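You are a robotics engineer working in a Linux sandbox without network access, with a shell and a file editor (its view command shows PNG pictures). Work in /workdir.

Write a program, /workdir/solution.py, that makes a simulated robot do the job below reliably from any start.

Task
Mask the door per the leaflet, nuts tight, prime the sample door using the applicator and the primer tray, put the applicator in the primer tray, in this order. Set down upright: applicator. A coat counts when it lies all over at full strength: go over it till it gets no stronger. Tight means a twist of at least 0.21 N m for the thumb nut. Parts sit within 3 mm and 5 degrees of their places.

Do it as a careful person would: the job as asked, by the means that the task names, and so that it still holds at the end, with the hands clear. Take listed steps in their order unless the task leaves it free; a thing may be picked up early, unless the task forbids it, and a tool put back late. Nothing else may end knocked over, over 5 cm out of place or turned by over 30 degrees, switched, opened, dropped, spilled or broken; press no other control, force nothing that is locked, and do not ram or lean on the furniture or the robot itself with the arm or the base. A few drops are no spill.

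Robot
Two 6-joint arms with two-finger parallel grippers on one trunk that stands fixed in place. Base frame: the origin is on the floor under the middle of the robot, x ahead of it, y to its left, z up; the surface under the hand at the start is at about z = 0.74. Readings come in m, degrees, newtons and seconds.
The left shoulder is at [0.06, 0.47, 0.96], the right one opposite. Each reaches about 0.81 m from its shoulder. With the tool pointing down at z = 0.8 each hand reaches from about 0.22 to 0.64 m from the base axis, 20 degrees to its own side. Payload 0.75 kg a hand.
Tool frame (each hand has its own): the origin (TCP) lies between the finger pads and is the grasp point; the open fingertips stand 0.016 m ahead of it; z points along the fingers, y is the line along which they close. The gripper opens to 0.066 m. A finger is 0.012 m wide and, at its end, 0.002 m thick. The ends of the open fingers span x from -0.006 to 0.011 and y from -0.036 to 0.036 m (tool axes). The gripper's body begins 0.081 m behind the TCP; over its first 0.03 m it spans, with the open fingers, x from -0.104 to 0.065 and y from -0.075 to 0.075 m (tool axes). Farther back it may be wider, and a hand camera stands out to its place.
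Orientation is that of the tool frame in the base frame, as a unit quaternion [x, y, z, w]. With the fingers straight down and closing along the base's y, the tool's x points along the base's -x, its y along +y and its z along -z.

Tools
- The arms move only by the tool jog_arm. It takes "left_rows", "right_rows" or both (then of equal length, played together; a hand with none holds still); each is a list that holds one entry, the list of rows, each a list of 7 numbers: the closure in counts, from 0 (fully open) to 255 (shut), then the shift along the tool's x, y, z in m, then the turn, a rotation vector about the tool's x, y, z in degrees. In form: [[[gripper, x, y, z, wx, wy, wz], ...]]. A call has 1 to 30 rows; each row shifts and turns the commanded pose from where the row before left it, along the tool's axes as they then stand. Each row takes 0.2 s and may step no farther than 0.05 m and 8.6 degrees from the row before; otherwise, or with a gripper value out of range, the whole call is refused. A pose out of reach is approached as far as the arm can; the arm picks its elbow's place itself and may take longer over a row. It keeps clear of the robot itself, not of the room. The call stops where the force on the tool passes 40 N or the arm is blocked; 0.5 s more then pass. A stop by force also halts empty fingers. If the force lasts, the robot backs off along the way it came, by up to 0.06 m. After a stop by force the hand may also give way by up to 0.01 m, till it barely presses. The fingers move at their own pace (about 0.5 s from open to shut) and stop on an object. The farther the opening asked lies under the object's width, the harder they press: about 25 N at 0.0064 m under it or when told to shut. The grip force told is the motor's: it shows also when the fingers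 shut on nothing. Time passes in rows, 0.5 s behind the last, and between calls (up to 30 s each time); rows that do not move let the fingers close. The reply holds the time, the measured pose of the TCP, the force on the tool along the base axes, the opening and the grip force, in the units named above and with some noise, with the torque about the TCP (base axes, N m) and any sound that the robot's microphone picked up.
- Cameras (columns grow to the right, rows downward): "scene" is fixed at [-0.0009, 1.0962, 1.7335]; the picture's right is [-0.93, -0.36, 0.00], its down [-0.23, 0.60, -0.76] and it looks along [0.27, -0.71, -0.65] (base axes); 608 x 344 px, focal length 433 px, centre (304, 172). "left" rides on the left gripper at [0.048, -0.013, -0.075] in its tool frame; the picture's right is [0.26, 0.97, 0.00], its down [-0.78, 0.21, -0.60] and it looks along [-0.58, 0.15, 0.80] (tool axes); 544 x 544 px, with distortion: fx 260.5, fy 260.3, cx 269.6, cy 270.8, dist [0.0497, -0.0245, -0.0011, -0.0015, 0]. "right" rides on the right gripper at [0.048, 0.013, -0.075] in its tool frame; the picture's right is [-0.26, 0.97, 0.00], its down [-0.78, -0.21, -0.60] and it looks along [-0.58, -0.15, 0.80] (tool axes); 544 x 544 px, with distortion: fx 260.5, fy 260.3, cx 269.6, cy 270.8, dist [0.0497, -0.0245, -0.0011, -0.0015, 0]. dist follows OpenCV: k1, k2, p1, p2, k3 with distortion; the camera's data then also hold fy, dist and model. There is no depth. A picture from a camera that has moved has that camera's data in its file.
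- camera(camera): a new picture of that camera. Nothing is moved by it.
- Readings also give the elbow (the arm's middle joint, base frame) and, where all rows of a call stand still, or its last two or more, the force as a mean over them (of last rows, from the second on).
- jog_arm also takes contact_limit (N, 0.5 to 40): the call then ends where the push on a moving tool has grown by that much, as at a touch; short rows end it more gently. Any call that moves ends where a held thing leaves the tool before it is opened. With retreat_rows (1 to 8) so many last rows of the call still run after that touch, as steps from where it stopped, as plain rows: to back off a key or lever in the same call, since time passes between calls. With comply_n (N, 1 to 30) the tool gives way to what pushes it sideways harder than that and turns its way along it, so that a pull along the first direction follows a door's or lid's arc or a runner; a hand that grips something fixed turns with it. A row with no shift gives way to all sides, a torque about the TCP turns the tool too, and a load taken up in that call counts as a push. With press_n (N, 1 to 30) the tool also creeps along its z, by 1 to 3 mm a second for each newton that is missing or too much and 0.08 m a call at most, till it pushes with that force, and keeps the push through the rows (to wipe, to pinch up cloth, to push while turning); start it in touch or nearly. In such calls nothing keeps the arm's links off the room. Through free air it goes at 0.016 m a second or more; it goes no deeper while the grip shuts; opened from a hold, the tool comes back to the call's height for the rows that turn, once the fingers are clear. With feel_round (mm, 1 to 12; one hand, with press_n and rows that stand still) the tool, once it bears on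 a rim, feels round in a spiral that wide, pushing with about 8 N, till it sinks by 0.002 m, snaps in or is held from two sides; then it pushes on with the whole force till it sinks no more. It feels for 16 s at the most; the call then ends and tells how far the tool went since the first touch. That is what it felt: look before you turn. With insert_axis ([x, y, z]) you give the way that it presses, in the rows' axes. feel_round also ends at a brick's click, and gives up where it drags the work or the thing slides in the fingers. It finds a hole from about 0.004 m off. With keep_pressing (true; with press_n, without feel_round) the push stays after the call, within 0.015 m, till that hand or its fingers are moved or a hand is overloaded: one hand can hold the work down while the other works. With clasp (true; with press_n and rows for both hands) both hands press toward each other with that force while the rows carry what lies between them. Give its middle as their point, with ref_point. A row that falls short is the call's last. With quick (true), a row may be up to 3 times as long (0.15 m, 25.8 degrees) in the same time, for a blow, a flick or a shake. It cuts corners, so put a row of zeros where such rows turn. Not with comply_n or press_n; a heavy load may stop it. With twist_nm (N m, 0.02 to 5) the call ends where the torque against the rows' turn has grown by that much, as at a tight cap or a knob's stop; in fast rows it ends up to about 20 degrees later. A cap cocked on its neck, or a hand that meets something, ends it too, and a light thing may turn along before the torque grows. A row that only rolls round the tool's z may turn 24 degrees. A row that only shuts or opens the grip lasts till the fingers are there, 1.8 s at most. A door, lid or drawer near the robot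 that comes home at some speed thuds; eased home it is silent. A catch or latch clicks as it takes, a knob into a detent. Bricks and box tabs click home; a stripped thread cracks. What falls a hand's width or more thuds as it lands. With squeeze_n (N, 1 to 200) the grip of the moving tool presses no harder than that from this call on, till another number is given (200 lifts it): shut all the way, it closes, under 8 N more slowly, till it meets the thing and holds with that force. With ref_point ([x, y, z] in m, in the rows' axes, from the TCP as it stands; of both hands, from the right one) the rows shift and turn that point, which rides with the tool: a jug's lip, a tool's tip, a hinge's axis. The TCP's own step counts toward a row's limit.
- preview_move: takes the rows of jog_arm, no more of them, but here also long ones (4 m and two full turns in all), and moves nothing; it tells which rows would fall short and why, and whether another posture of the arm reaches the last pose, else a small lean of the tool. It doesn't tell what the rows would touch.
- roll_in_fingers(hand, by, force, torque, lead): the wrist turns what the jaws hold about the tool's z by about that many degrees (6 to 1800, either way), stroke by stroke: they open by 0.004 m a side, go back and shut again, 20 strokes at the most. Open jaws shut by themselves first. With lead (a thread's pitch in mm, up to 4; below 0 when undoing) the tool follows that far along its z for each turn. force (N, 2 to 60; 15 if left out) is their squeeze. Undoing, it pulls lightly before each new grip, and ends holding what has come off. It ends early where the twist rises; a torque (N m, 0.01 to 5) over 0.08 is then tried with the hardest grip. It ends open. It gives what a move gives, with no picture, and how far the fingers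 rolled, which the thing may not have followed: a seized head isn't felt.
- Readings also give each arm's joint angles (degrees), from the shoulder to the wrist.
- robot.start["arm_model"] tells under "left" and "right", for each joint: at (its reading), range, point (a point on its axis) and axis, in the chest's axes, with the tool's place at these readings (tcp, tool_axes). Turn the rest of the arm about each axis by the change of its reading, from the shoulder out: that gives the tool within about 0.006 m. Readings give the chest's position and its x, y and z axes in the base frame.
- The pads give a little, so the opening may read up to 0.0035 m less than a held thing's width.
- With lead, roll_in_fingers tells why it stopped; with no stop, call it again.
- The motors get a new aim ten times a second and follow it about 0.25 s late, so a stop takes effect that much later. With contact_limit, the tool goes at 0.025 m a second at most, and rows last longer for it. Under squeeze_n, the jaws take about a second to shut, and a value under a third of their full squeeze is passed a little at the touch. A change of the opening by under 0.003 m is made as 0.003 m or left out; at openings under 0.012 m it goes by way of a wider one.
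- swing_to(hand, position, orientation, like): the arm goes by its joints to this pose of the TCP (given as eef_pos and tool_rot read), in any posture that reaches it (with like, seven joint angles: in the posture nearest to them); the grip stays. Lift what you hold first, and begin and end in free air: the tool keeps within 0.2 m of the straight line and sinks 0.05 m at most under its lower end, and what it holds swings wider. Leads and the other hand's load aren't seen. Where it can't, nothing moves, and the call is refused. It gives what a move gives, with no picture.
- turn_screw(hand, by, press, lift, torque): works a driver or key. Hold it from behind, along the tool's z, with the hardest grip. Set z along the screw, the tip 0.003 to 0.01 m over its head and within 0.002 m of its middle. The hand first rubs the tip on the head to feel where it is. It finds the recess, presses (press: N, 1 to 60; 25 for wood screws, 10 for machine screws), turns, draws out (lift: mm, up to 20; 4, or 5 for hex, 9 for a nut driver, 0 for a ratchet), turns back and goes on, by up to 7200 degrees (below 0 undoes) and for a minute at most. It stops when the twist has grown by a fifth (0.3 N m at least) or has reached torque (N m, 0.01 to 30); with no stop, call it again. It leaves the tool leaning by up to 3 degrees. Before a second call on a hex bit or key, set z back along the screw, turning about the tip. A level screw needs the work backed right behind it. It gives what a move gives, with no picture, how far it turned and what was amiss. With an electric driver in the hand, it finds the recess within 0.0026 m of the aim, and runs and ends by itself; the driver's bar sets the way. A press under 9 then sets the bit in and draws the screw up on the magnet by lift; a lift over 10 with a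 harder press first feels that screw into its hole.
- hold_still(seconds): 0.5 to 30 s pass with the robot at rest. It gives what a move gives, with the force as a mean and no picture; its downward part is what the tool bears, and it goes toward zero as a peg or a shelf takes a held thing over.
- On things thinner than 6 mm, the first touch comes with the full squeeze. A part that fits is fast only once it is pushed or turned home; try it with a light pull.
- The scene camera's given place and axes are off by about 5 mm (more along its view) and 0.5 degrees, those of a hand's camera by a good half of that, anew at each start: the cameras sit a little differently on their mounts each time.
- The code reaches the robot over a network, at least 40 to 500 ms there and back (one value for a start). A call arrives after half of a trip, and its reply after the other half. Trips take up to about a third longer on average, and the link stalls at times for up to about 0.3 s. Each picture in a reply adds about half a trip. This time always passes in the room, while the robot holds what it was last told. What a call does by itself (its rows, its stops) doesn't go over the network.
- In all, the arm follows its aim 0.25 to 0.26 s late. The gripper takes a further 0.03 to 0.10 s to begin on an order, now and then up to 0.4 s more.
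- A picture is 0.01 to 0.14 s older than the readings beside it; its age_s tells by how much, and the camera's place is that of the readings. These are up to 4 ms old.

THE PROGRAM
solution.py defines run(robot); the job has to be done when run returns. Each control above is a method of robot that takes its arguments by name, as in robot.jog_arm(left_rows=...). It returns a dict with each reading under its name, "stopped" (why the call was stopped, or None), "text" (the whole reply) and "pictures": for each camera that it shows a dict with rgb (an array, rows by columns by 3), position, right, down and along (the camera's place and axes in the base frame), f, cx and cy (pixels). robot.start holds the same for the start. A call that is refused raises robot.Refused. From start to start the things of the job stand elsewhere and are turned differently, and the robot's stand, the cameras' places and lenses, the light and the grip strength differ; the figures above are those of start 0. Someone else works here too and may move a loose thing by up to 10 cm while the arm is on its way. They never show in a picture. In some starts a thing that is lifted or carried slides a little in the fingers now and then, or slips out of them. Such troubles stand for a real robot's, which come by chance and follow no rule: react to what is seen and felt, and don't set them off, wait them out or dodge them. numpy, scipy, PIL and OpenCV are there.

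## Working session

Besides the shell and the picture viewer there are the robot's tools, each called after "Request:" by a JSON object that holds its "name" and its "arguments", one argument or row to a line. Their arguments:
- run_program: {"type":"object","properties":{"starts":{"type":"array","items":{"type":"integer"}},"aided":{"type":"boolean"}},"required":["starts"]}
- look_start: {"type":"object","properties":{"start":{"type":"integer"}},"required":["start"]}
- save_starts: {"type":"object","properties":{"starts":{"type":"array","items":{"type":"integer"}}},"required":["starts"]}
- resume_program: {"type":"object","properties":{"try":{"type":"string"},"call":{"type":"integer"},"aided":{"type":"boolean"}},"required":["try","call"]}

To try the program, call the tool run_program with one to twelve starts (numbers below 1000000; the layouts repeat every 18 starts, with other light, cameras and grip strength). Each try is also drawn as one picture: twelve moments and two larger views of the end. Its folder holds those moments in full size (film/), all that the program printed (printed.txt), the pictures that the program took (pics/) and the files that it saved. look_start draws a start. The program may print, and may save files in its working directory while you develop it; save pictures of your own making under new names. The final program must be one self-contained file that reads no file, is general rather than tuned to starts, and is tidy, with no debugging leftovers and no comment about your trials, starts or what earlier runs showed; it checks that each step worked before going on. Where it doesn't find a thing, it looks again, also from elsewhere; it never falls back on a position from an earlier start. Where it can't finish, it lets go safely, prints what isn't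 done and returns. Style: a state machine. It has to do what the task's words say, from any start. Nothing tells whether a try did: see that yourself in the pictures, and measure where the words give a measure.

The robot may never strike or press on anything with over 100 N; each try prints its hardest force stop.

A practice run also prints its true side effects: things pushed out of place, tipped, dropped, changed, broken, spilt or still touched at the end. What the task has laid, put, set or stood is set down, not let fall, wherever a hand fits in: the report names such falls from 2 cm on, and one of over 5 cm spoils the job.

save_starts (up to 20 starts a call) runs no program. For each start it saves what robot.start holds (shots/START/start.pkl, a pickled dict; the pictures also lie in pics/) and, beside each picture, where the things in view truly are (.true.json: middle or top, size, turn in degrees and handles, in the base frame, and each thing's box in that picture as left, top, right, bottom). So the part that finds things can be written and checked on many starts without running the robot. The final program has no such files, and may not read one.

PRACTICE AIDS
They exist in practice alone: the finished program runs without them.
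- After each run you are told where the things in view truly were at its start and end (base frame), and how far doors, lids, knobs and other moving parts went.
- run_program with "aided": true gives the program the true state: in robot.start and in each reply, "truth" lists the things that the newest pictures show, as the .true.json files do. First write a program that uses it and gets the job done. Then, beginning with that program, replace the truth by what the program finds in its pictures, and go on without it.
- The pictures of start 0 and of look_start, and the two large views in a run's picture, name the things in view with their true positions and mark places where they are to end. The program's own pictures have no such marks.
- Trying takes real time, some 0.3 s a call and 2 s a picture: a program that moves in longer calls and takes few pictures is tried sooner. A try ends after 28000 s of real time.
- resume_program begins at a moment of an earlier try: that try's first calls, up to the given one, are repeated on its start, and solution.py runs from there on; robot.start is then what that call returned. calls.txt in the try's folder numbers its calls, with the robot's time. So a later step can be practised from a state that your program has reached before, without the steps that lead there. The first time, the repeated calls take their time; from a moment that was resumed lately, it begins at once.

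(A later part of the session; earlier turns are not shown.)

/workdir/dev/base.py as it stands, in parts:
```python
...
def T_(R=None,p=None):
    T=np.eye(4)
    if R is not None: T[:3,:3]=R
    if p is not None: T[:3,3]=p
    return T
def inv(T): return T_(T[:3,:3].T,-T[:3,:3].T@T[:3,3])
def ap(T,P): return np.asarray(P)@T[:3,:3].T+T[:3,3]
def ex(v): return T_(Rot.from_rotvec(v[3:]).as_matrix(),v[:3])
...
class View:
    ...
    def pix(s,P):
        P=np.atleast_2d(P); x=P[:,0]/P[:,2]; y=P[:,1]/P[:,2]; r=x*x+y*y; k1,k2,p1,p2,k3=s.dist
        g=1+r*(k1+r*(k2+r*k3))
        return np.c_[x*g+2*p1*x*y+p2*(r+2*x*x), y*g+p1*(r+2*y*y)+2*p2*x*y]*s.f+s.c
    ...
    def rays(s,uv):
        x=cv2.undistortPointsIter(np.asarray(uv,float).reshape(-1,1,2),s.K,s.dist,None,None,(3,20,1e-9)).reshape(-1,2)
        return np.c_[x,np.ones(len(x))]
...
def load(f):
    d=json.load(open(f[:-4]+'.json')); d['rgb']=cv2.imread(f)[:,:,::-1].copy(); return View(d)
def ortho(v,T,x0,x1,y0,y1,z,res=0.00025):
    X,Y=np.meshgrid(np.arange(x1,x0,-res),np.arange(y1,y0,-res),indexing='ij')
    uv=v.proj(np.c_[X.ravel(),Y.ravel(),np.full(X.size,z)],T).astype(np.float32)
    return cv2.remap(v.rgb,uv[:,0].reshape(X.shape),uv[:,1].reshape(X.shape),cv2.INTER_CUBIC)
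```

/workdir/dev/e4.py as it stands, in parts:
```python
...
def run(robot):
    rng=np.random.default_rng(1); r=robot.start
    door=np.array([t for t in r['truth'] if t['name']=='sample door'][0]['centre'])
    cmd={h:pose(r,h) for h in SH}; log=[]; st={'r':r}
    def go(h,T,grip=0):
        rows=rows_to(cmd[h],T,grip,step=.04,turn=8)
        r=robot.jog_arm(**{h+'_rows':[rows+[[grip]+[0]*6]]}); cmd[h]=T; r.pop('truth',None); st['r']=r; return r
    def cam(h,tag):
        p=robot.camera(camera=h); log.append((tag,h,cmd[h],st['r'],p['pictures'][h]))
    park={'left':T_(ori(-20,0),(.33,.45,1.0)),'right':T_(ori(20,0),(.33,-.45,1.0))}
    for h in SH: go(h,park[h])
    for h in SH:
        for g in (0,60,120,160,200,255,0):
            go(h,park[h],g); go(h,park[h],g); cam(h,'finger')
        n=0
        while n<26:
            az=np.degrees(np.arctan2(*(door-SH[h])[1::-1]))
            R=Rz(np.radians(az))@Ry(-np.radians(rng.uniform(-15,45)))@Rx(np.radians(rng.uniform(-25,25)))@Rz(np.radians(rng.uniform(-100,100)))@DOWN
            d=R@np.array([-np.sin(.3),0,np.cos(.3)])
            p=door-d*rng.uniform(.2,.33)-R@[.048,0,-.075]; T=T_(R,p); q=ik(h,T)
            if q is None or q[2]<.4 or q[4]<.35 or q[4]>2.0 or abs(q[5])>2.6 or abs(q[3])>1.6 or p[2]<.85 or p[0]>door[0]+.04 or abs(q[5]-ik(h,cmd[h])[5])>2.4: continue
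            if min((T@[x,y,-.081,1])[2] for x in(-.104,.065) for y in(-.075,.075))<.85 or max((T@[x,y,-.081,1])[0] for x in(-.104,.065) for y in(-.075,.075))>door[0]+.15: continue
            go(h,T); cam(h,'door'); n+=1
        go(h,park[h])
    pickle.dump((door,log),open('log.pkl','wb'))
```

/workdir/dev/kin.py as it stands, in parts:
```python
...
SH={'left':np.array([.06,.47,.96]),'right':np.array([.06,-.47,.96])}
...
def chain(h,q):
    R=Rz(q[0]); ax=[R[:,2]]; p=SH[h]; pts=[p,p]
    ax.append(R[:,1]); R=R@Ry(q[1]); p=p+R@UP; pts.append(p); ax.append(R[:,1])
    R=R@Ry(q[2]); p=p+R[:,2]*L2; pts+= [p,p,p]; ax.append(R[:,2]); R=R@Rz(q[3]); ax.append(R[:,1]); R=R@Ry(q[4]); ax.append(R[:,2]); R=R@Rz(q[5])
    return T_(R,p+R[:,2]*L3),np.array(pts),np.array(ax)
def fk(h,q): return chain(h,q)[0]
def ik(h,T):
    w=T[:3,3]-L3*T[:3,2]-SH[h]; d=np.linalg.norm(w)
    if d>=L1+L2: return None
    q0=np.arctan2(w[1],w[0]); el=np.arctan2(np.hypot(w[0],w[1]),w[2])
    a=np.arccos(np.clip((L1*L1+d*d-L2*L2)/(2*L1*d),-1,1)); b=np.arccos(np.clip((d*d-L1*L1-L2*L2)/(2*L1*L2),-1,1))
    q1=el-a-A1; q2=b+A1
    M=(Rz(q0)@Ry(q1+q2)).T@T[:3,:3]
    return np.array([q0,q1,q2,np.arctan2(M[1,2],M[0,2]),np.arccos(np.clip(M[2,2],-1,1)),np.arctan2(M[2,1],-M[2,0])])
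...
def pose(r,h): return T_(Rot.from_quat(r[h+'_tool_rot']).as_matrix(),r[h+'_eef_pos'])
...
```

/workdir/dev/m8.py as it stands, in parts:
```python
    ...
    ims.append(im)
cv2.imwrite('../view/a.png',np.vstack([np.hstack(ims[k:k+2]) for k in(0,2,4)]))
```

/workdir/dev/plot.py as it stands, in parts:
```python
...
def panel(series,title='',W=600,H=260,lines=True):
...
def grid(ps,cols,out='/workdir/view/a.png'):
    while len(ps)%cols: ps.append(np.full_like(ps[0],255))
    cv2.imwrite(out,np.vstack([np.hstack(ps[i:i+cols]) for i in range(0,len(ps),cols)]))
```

```bash
cd /workdir/dev; cat > m11.py <<'EOF'
from vis import *
from kin import *
import glob
out=pickle.load(open('cal.pkl','rb'))
def gtorque(h,q):
    T,pts,ax=chain(h,q); m=[(.8,(pts[1]+pts[2])/2,2),(.7,(pts[2]+pts[3])/2,3),(.8,pts[3]+T[:3,2]*.08,6)]
    return np.array([sum(np.cross(c-pts[j],[0,0,-9.81*k])@ax[j] for k,c,n in m if j<n) for j in range(6)])
CAM={}
for k,rec in enumerate(out):
  for h in SH:
    R=[a for a in rec if a['h']==h and a['ft']['n']>0.7*a['ft']['free']]
    for a in R: a['Tt']=pose(a['r'],h)
    Ms=[inv(a['Tt'])@a['Tr'] for a in R]; M=T_(Rot.from_matrix([m[:3,:3] for m in Ms]).mean().as_matrix(),np.median([m[:3,3] for m in Ms],0))
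    for a in R:
        a['q']=ik(h,a['Tr']@inv(M)); a['g']=gtorque(h,a['q']); f=a['ft']; m=np.abs(f['r'])<.8; P=f['P'][m]; a['P']=P; a['uv']=f['q'][m]; a['n']=f['nrm'][m]
        outer=(np.abs(P[:,0])>.085)|(np.abs(P[:,1])>.115); onx=np.where(outer,np.abs(np.abs(P[:,0])-.0895)<1e-5,np.abs(np.abs(P[:,0])-.0453)<1e-5)
        a['dir']=np.where(onx[:,None],np.sign(P)*[1,0,0],np.sign(P)*[0,1,0]); a['outer']=outer
    def f(x,mode):
        o=[]
        for a in R:
            dq=x[:6].copy()
            if mode&1: dq[1:5]+=x[15:19]*a['g'][1:5]*.01
            T=fk(h,a['q']+dq)
            if mode&2: T=T_(None,SH[h])@ex(np.r_[0,0,0,x[19:21],0])@T_(None,-SH[h])@T
            Tc=T_(None,x[12:15])@T@M@ex(x[6:12])
            P=a['P']; b=0
            if mode&4: P=P+a['dir']*np.where(a['outer'],x[21],x[22])[:,None]*.001
            if mode&8: b=x[23]
            o.append(((a['K'].pix(ap(inv(Tc)@a['D'],P))-a['uv'])*a['n']).sum(1)+b)
        return np.r_[np.concatenate(o)/.15,x[6:9]/.003,x[9:12]/.004,x[:6]/.05,x[12:]*.1]
    for mode in (0,4,12,13,14,15):
        s=least_squares(f,np.zeros(24),args=(mode,),x_scale='jac'); x=s.x
        print(k,h[0],mode,'rms %.3f'%(s.fun.std()*.15),'off',np.round(np.degrees(x[:6]),2),'cam',np.round(M[:3,:3]@x[6:9]*1000,1),np.round(np.degrees(x[9:12]),2),'base',np.round(x[12:15]*1000,1),'flex',np.round(np.degrees(x[15:19]*.01),2),'tilt',np.round(np.degrees(x[19:21]),2),'edge',np.round(x[21:],2))
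    CAM[k,h]=M@ex(x[6:12]),M
pickle.dump(CAM,open('cam.pkl','wb'))
EOF
python3 m11.py | sed 's/  */ /g'
```

```text
0 l 0 rms 0.285 off [ 0.89 -0. 0.15 -2.51 -0.3 -2.07] cam [2.3 0.3 2.5] [-0.3 0.14 0.08] base [-1.3 2.2 1.8] flex [0. 0. 0. 0.] tilt [0. 0.] edge [0. 0. 0.]
0 l 4 rms 0.285 off [ 0.88 0.01 0.15 -2.51 -0.3 -2.09] cam [2.3 0.4 2.6] [-0.3 0.13 0.08] base [-1.2 2.2 1.9] flex [0. 0. 0. 0.] tilt [0. 0.] edge [-0.09 -0.05 0. ]
0 l 12 rms 0.285 off [ 0.88 0.01 0.15 -2.51 -0.3 -2.09] cam [2.3 0.4 2.6] [-0.3 0.13 0.08] base [-1.2 2.2 1.9] flex [-0. 0. 0. -0.] tilt [0. 0.] edge [-0.11 -0.03 0.02]
0 l 13 rms 0.260 off [ 0.85 0.25 -0.06 -2.52 -0.19 -2.12] cam [2. 0.3 1.4] [-0.26 0.16 0.1 ] base [-1.3 2.9 0.4] flex [-0.02 -0.01 -0.37 -0.16] tilt [-0. -0.] edge [-0.06 0.03 0.04]
0 l 14 rms 0.264 off [ 0.71 0.59 0.06 -2.52 -0.34 -2.31] cam [1.8 0.2 1.7] [-0.18 0.16 0.09] base [-0.5 3.6 0.7] flex [-0. -0. -0. 0.] tilt [-0.31 -0.5 ] edge [-0.01 0.04 0.04]
0 l 15 rms 0.250 off [ 0.66 0.18 0.02 -2.53 -0.21 -2.35] cam [2. 0.3 1.2] [-0.23 0.13 0.07] base [-0.2 3.8 0.4] flex [-0.01 -0.02 -0.39 -0.15] tilt [ 0.13 -0.14] edge [0.05 0.09 0.05]
0 r 0 rms 0.651 off [ 0.28 0.32 0.16 -1.87 0.37 -0.57] cam [-0.4 1.7 7.7] [-0.24 -0.03 -0.04] base [0.3 2.3 3.4] flex [0. 0. 0. 0.] tilt [0. 0.] edge [0. 0. 0.]
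0 r 4 rms 0.653 off [ 0.27 0.31 0.17 -1.88 0.38 -0.57] cam [-0.3 1.8 7.5] [-0.24 -0.04 -0.04] base [0.2 2.4 3.3] flex [-0. 0. 0. -0.] tilt [0. 0.] edge [ 0.15 -0.04 0. ]
0 r 12 rms 0.649 off [ 0.26 0.28 0.18 -1.88 0.37 -0.59] cam [-0.3 1.8 7.6] [-0.25 -0.04 -0.05] base [0.1 2.4 3.1] flex [0. 0. 0. 0.] tilt [-0. 0.] edge [0.02 0.1 0.18]
0 r 13 rms 0.571 off [ 0.37 0.93 0.33 -1.89 0.53 -0.46] cam [-1. 1.5 7.5] [-0.16 -0.01 -0.02] base [-0.2 0.5 2.8] flex [-0.05 -0.18 -0.27 -0.19] tilt [-0. 0.] edge [-0.12 0.02 0.17]
0 r 14 rms 0.634 off [ 0.54 0.55 0.16 -1.87 0.36 -0.24] cam [-0.4 1.6 6.8] [-0.16 0.02 0. ] base [1.4 0.8 2.7] flex [-0. 0. 0. -0.] tilt [-0.02 -0.41] edge [0.28 0.3 0.22]
0 r 15 rms 0.555 off [ 0.68 1.1 0.41 -1.88 0.47 -0.08] cam [-1. 1.3 8. ] [-0.1 0.08 0.05] base [ 1.1 -1.2 3.9] flex [-0.05 -0.2 -0.03 0.02] tilt [-0.13 -0.36] edge [0.08 0.17 0.19]
1 l 0 rms 0.299 off [ 0.38 0.27 -0.35 -2.01 -1.81 -0.02] cam [3.2 0.2 0.1] [-0.14 0.01 0. ] base [-6. 2.5 0.9] flex [0. 0. 0. 0.] tilt [0. 0.] edge [0. 0. 0.]
1 l 4 rms 0.296 off [ 0.42 0.25 -0.35 -2.01 -1.81 0.02] cam [ 3.3 0.1 -0.3] [-0.14 0.03 0.01] base [-6.3 2.3 0.8] flex [ 0. -0. -0. 0.] tilt [0. 0.] edge [0.19 0.1 0. ]
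1 l 12 rms 0.291 off [ 0.4 0.3 -0.36 -2.01 -1.81 -0.01] cam [ 3.3 0.1 -0.4] [-0.13 0.02 0.01] base [-6.1 2.3 1. ] flex [-0. 0. 0. 0.] tilt [-0. 0.] edge [ 0.32 -0.04 -0.17]
1 l 13 rms 0.252 off [ 0.41 0.65 -0.2 -2.03 -1.73 0.01] cam [3. 0.3 0.5] [-0.11 0.02 0.01] base [-6.9 3.3 1.2] flex [-0.03 -0.14 -0.09 0.02] tilt [ 0. -0.] edge [ 0.09 -0.1 -0.12]
1 l 14 rms 0.291 off [ 0.44 0.31 -0.37 -2.01 -1.81 0.04] cam [ 3.3 0.1 -0.4] [-0.14 0.03 0.02] base [-6.3 2.1 1. ] flex [ 0. 0. -0. 0.] tilt [-0.03 0.02] edge [ 0.3 -0.06 -0.17]
1 l 15 rms 0.250 off [ 0.47 0.33 -0.14 -2.03 -1.68 0.08] cam [3. 0.3 0.3] [-0.14 0.03 0.01] base [-7. 2.8 0.8] flex [-0.03 -0.15 -0.23 -0.06] tilt [0.16 0.19] edge [ 0.05 -0.13 -0.13]
1 r 0 rms 0.266 off [ 0.69 0.4 -0.4 -1.84 0.06 1.65] cam [-4. -0.3 5.9] [-0.19 0.07 0.06] base [0.1 1. 2.2] flex [0. 0. 0. 0.] tilt [0. 0.] edge [0. 0. 0.]
1 r 4 rms 0.262 off [ 0.64 0.41 -0.4 -1.85 0.07 1.61] cam [-3.9 -0.3 5.2] [-0.17 0.06 0.05] base [-0.4 1.4 2.2] flex [0. 0. 0. 0.] tilt [-0. 0.] edge [0.37 0.06 0. ]
1 r 12 rms 0.255 off [ 0.63 0.37 -0.4 -1.85 0.07 1.59] cam [-3.9 -0.3 5.3] [-0.19 0.05 0.05] base [-0.5 1.4 1.9] flex [-0. 0. -0. -0.] tilt [ 0. -0.] edge [0.23 0.17 0.16]
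1 r 13 rms 0.238 off [ 0.66 0.72 -0.5 -1.85 0.06 1.62] cam [-3.8 -0.2 6.2] [-0.22 0.05 0.05] base [-0.6 0.6 3.1] flex [-0.03 -0.01 0.09 0.09] tilt [-0. -0.] edge [0.15 0.14 0.17]
1 r 14 rms 0.246 off [ 0.57 0.05 -0.34 -1.86 0.08 1.52] cam [-3.7 -0.2 5.9] [-0.24 0.05 0.04] base [-0.7 1.9 2.5] flex [ 0. 0. 0. -0.] tilt [-0.22 0.23] edge [0.16 0.11 0.15]
1 r 15 rms 0.235 off [ 0.55 0.4 -0.45 -1.86 0.11 1.5 ] cam [-3.8 -0.2 6. ] [-0.24 0.04 0.04] base [-1.1 1.4 2.8] flex [-0.02 -0.02 -0.04 0. ] tilt [-0.15 0.19] edge [0.12 0.11 0.16]
2 l 0 rms 0.301 off [-0.34 0.1 0.32 1.68 0.87 -2.42] cam [-1.2 -2.3 0.1] [0.3 0.2 0.14] base [ 5.8 -1.2 1.3] flex [0. 0. 0. 0.] tilt [0. 0.] edge [0. 0. 0.]
2 l 4 rms 0.301 off [-0.33 0.12 0.31 1.69 0.87 -2.41] cam [-1.2 -2.3 -0.1] [0.31 0.21 0.15] base [ 5.8 -1.3 1.3] flex [ 0. 0. -0. -0.] tilt [-0. 0.] edge [ 0.11 -0.1 0. ]
2 l 12 rms 0.298 off [-0.32 0.09 0.32 1.69 0.87 -2.4 ] cam [-1.2 -2.3 -0. ] [0.3 0.21 0.15] base [ 5.7 -1.4 1.2] flex [-0. 0. 0. -0.] tilt [0. 0.] edge [0.01 0.01 0.13]
2 l 13 rms 0.287 off [-0.31 0.38 0.12 1.69 0.92 -2.39] cam [-1.1 -2.2 -0.2] [0.29 0.19 0.14] base [ 5.3 -1.2 1.3] flex [-0.02 0.02 -0.12 -0.18] tilt [-0. -0.] edge [-0.01 0.01 0.13]
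2 l 14 rms 0.278 off [-0.56 0.03 0.34 1.67 0.88 -2.66] cam [-1. -2.1 -0.4] [0.31 0.14 0.1 ] base [ 6.7 -0.6 1.2] flex [ 0. 0. -0. 0.] tilt [ 0.19 -0.14] edge [0.17 0.14 0.15]
2 l 15 rms 0.272 off [-0.52 0.28 0.18 1.68 0.92 -2.62] cam [-1. -2. -0.6] [0.3 0.13 0.09] base [ 6.2 -0.5 1.1] flex [-0.02 0.01 -0.11 -0.14] tilt [ 0.16 -0.14] edge [0.15 0.13 0.16]
2 r 0 rms 0.253 off [ 0.9 0.21 -0.01 -3.06 0.09 2.44] cam [-1.5 2.2 3.5] [ 0.25 -0.17 -0.12] base [0.1 3.7 1.7] flex [0. 0. 0. 0.] tilt [0. 0.] edge [0. 0. 0.]
2 r 4 rms 0.253 off [ 0.87 0.21 -0.01 -3.06 0.09 2.42] cam [-1.4 2.2 3.2] [ 0.26 -0.18 -0.13] base [-0.2 3.9 1.7] flex [-0. 0. 0. 0.] tilt [-0. 0.] edge [ 0.15 -0.04 0. ]
2 r 12 rms 0.250 off [ 0.87 0.18 -0.01 -3.06 0.09 2.41] cam [-1.5 2.2 3.3] [ 0.25 -0.18 -0.13] base [-0.2 3.8 1.4] flex [-0. 0. 0. 0.] tilt [-0. -0.] edge [0.06 0.04 0.11]
2 r 13 rms 0.234 off [ 0.89 0.61 -0.07 -3.06 0.12 2.43] cam [-1.4 2.2 3.6] [ 0.24 -0.16 -0.12] base [-0.2 3.1 2.5] flex [-0.03 -0.04 0.01 0.02] tilt [-0. -0.] edge [0.03 0.01 0.1 ]
2 r 14 rms 0.244 off [ 0.8 -0.1 0.02 -3.07 0.12 2.31] cam [-1.3 2.3 3.7] [ 0.2 -0.18 -0.13] base [-0.6 4.3 1.7] flex [ 0. 0. -0. 0.] tilt [-0.19 0.21] edge [-0.01 -0.01 0.1 ]
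2 r 15 rms 0.223 off [ 0.84 -0.62 0.16 -3.07 0.29 2.34] cam [-1.2 2.3 2.8] [ 0.18 -0.17 -0.12] base [-0.2 4.3 1.2] flex [-0.01 -0.08 -0.45 -0.23] tilt [-0.79 0.5 ] edge [ 0.05 -0. 0.09]
3 l 0 rms 0.347 off [ 0.52 -0.29 -0.24 -3.5 1.45 0.96] cam [ 1.8 -1.2 -1.9] [-0.17 0.05 0.05] base [ 7.3 6. -0.4] flex [0. 0. 0. 0.] tilt [0. 0.] edge [0. 0. 0.]
3 l 4 rms 0.322 off [ 0.62 -0.35 -0.23 -3.52 1.46 1.06] cam [ 2.2 -1.5 -3.4] [-0.18 0.1 0.09] base [ 6.6 5.4 -0.9] flex [0. 0. 0. 0.] tilt [ 0. -0.] edge [0.74 0.31 0. ]
3 l 12 rms 0.322 off [ 0.62 -0.35 -0.23 -3.52 1.46 1.07] cam [ 2.2 -1.5 -3.4] [-0.18 0.1 0.09] base [ 6.5 5.4 -0.9] flex [-0. -0. -0. 0.] tilt [0. 0.] edge [0.72 0.34 0.03]
3 l 13 rms 0.314 off [ 0.61 -0.41 0.04 -3.52 1.43 1.06] cam [ 2.1 -1.5 -2.8] [-0.16 0.1 0.09] base [ 6.3 5.8 -0.5] flex [ 0.01 -0.09 0.07 0.28] tilt [0. 0.] edge [0.71 0.33 0.03]
3 l 14 rms 0.267 off [ 1.06 -0.31 -0.27 -3.47 1.47 1.56] cam [ 2. -1.8 -2.2] [-0.23 0.2 0.17] base [ 4.5 3.5 -0.4] flex [-0. -0. 0. 0.] tilt [-0.31 0.34] edge [0.25 0.08 0.03]
3 l 15 rms 0.263 off [ 1.05 -0.58 -0.06 -3.48 1.5 1.54] cam [ 1.9 -1.8 -2. ] [-0.23 0.2 0.17] base [ 4.6 3.6 -0.6] flex [ 0.01 -0.07 -0.08 0.08] tilt [-0.17 0.46] edge [0.25 0.07 0.03]
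3 r 0 rms 0.262 off [ 0.12 0.21 -0.03 -1.09 0.12 0.53] cam [-3.6 -1.9 0.4] [-0.01 0.17 0.14] base [-0.6 3.2 1.4] flex [0. 0. 0. 0.] tilt [0. 0.] edge [0. 0. 0.]
3 r 4 rms 0.263 off [ 0.11 0.22 -0.03 -1.09 0.12 0.53] cam [-3.6 -1.9 0.4] [-0.01 0.17 0.14] base [-0.7 3.3 1.5] flex [-0. -0. 0. 0.] tilt [0. 0.] edge [ 0.01 -0.07 0. ]
3 r 12 rms 0.261 off [ 0.12 0.2 -0.03 -1.09 0.12 0.53] cam [-3.6 -1.9 0.5] [-0.01 0.17 0.13] base [-0.7 3.2 1.3] flex [-0. 0. -0. 0.] tilt [ 0. -0.] edge [-0.06 0. 0.09]
3 r 13 rms 0.253 off [ 0.1 0.11 0.15 -1.1 0.16 0.51] cam [-3.7 -2. 0.2] [-0. 0.17 0.13] base [-0.8 3.4 0.8] flex [ 0. -0.05 -0.01 -0.15] tilt [0. 0.] edge [-0.01 0.03 0.09]
3 r 14 rms 0.255 off [ 0.24 0.21 -0.01 -1.09 0.11 0.68] cam [-3.5 -1.9 0.4] [-0.01 0.19 0.15] base [0.2 2.6 1.5] flex [-0. -0. 0. -0.] tilt [-0.06 -0.12] edge [0.04 0.07 0.09]
3 r 15 rms 0.246 off [ 0.24 -0.44 0.33 -1.1 0.21 0.67] cam [-3.5 -1.9 0. ] [-0.03 0.19 0.15] base [0.2 3.1 0.7] flex [ 0.01 -0.08 -0.18 -0.2 ] tilt [-0.44 0.13] edge [0.13 0.11 0.09]
```

```bash
cd /workdir/dev; cat > m12.py <<'EOF'
from kin import *
from plot import *
import glob
def gtorque(h,q):
    T,pts,ax=chain(h,q); m=[(.8,(pts[1]+pts[2])/2,2),(.7,(pts[2]+pts[3])/2,3),(.8,pts[3]+T[:3,2]*.08,6)]
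    return np.array([sum(np.cross(c-pts[j],[0,0,-9.81*k])@ax[j] for k,c,n in m if j<n) for j in range(6)])
D=[]
for f in sorted(glob.glob('../runs/005_*/log.pkl')):
    door,log=pickle.load(open(f,'rb')); prev={}
    for tag,h,cmd,r,p in log:
        if h in prev and tag=='door':
            A=prev[h]; rv=Rot.from_matrix(A[:3,:3].T@cmd[:3,:3]).as_rotvec(); qc=ik(h,cmd)
            B=T_(A[:3,:3]@Rot.from_rotvec(rv*.8).as_matrix(),A[:3,3]*.2+cmd[:3,3]*.8); qb=ik(h,B)
            if qb is not None: D.append((np.degrees(qc-qb),np.degrees(ik(h,pose(r,h))-qc),gtorque(h,qc),r[h+'_contact_force'],np.degrees(qc)))
        prev[h]=cmd
d,e,g,F,Q=(np.array([a[k] for a in D]) for k in range(5))
ps=[]
for j in range(6):
    ser=[(g[m,j] if j not in(0,5) else Q[m,j],e[m,j]) for m in (d[:,j]>.7,d[:,j]<-.7)]
    for x,y in ser: print(j,np.polyfit(x,y,1),y.mean(),y.std())
    ps.append(panel(ser,f'j{j}',600,330,False))
grid(ps,3)
EOF
python3 m12.py
```

```text
0 [ 0.0007 -0.1553] -0.1470355688443516 0.1428784100839833
0 [0.0008 0.1588] 0.1512248469325639 0.12572369692957894
1 [ 0.0866 -1.1221] -0.4823399842957948 0.42258797621027366
1 [ 0.3083 -0.4278] 1.4921633002034516 0.4553137006325199
2 [-0.1527  0.0966] -0.39848344151976245 0.31060837585167905
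2 [ 0.3833 -0.975 ] 0.3080953509094268 0.6522076353704596
3 [-1.2942 -0.4647] -0.31179558774028854 0.3199990984863427
3 [-0.9522 -0.0384] -0.13736861193127045 0.3588124475685414
4 [-1.4901  0.0896] -0.019680305835159083 0.4052376217963093
4 [-0.0673  0.4261] 0.41522428792077326 0.24145323206173264
5 [ 0.0021 -0.1788] -0.09837786702981645 0.3629767411650322
5 [0.0027 0.3999] 0.3069908137771912 0.3896799721748791
```

View /workdir/view/a.png

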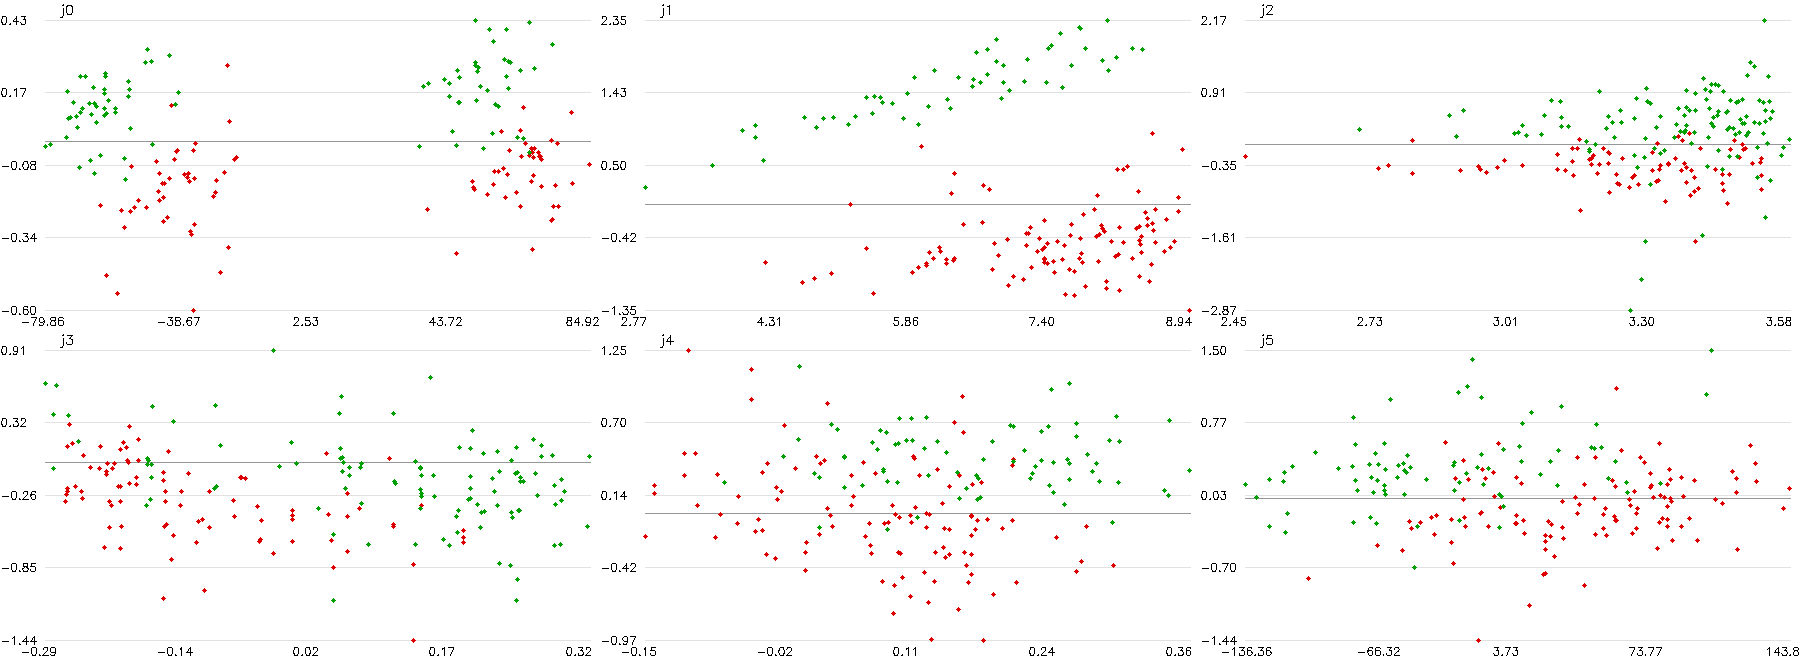

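```bash
cd /workdir/dev; cat > m13.py <<'EOF'
from vis import *
V={i:load(f'../shots/{i}/pics/000_scene.png') for i in range(18)}
def tri(obs):
    A=np.zeros((3,3));b=np.zeros(3)
    for n,uv in obs.items():
        v=V[n]; d=v.T[:3,:3]@v.rays([uv])[0]; d/=np.linalg.norm(d); M=np.eye(3)-np.outer(d,d); A+=M; b+=M@v.T[:3,3]
    return np.linalg.solve(A,b)
print('platform front-left', tri({1:(318,287),10:(354,310),14:(370,264),4:(320,275),17:(321,277),15:(342,267),12:(281,291)}))
ims=[]
for i in (1,4,7,9,13,16):
    o=ortho(V[i],V[i].T,0,1.0,-.7,.9,.74,.002)[:,:,::-1].copy()
    for x in np.arange(0,1,.1): cv2.putText(o,'%.1f'%x,(0,int((1-x)/.002)),0,.4,(0,0,255)); cv2.line(o,(25,int((1-x)/.002)),(800,int((1-x)/.002)),(200,200,255))
    for y in np.arange(-.6,.9,.2): cv2.putText(o,'%.1f'%y,(int((.9-y)/.002),12),0,.4,(0,0,255))
    ims.append(o)
cv2.imwrite('../view/a.png',np.vstack([np.hstack(ims[k:k+2]) for k in(0,2,4)]))
for i in range(18):
    for c in ('scene','left','right'):
        t=[t for t in json.load(open(f'../shots/{i}/pics/000_{c}.true.json'))['things']]
        l=[a for a in t if a['name']=='leaflet']; d=[a for a in t if a['name']=='sample door']
        if l: print(i,np.array(l[0]['centre'])-d[0]['centre'],l[0]['yaw']); break
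EOF
python3 m13.py
```

```text
platform front-left [0.1832 0.577  0.8132]
1 [ 0.31  -0.082  0.112] -89.0
2 [0.294 0.    0.112] -95.0
5 [0.307 0.02  0.112] -80.0
6 [0.265 0.109 0.112] -81.0
9 [ 0.306 -0.06   0.112] -85.0
13 [0.27  0.012 0.112] -81.0
```

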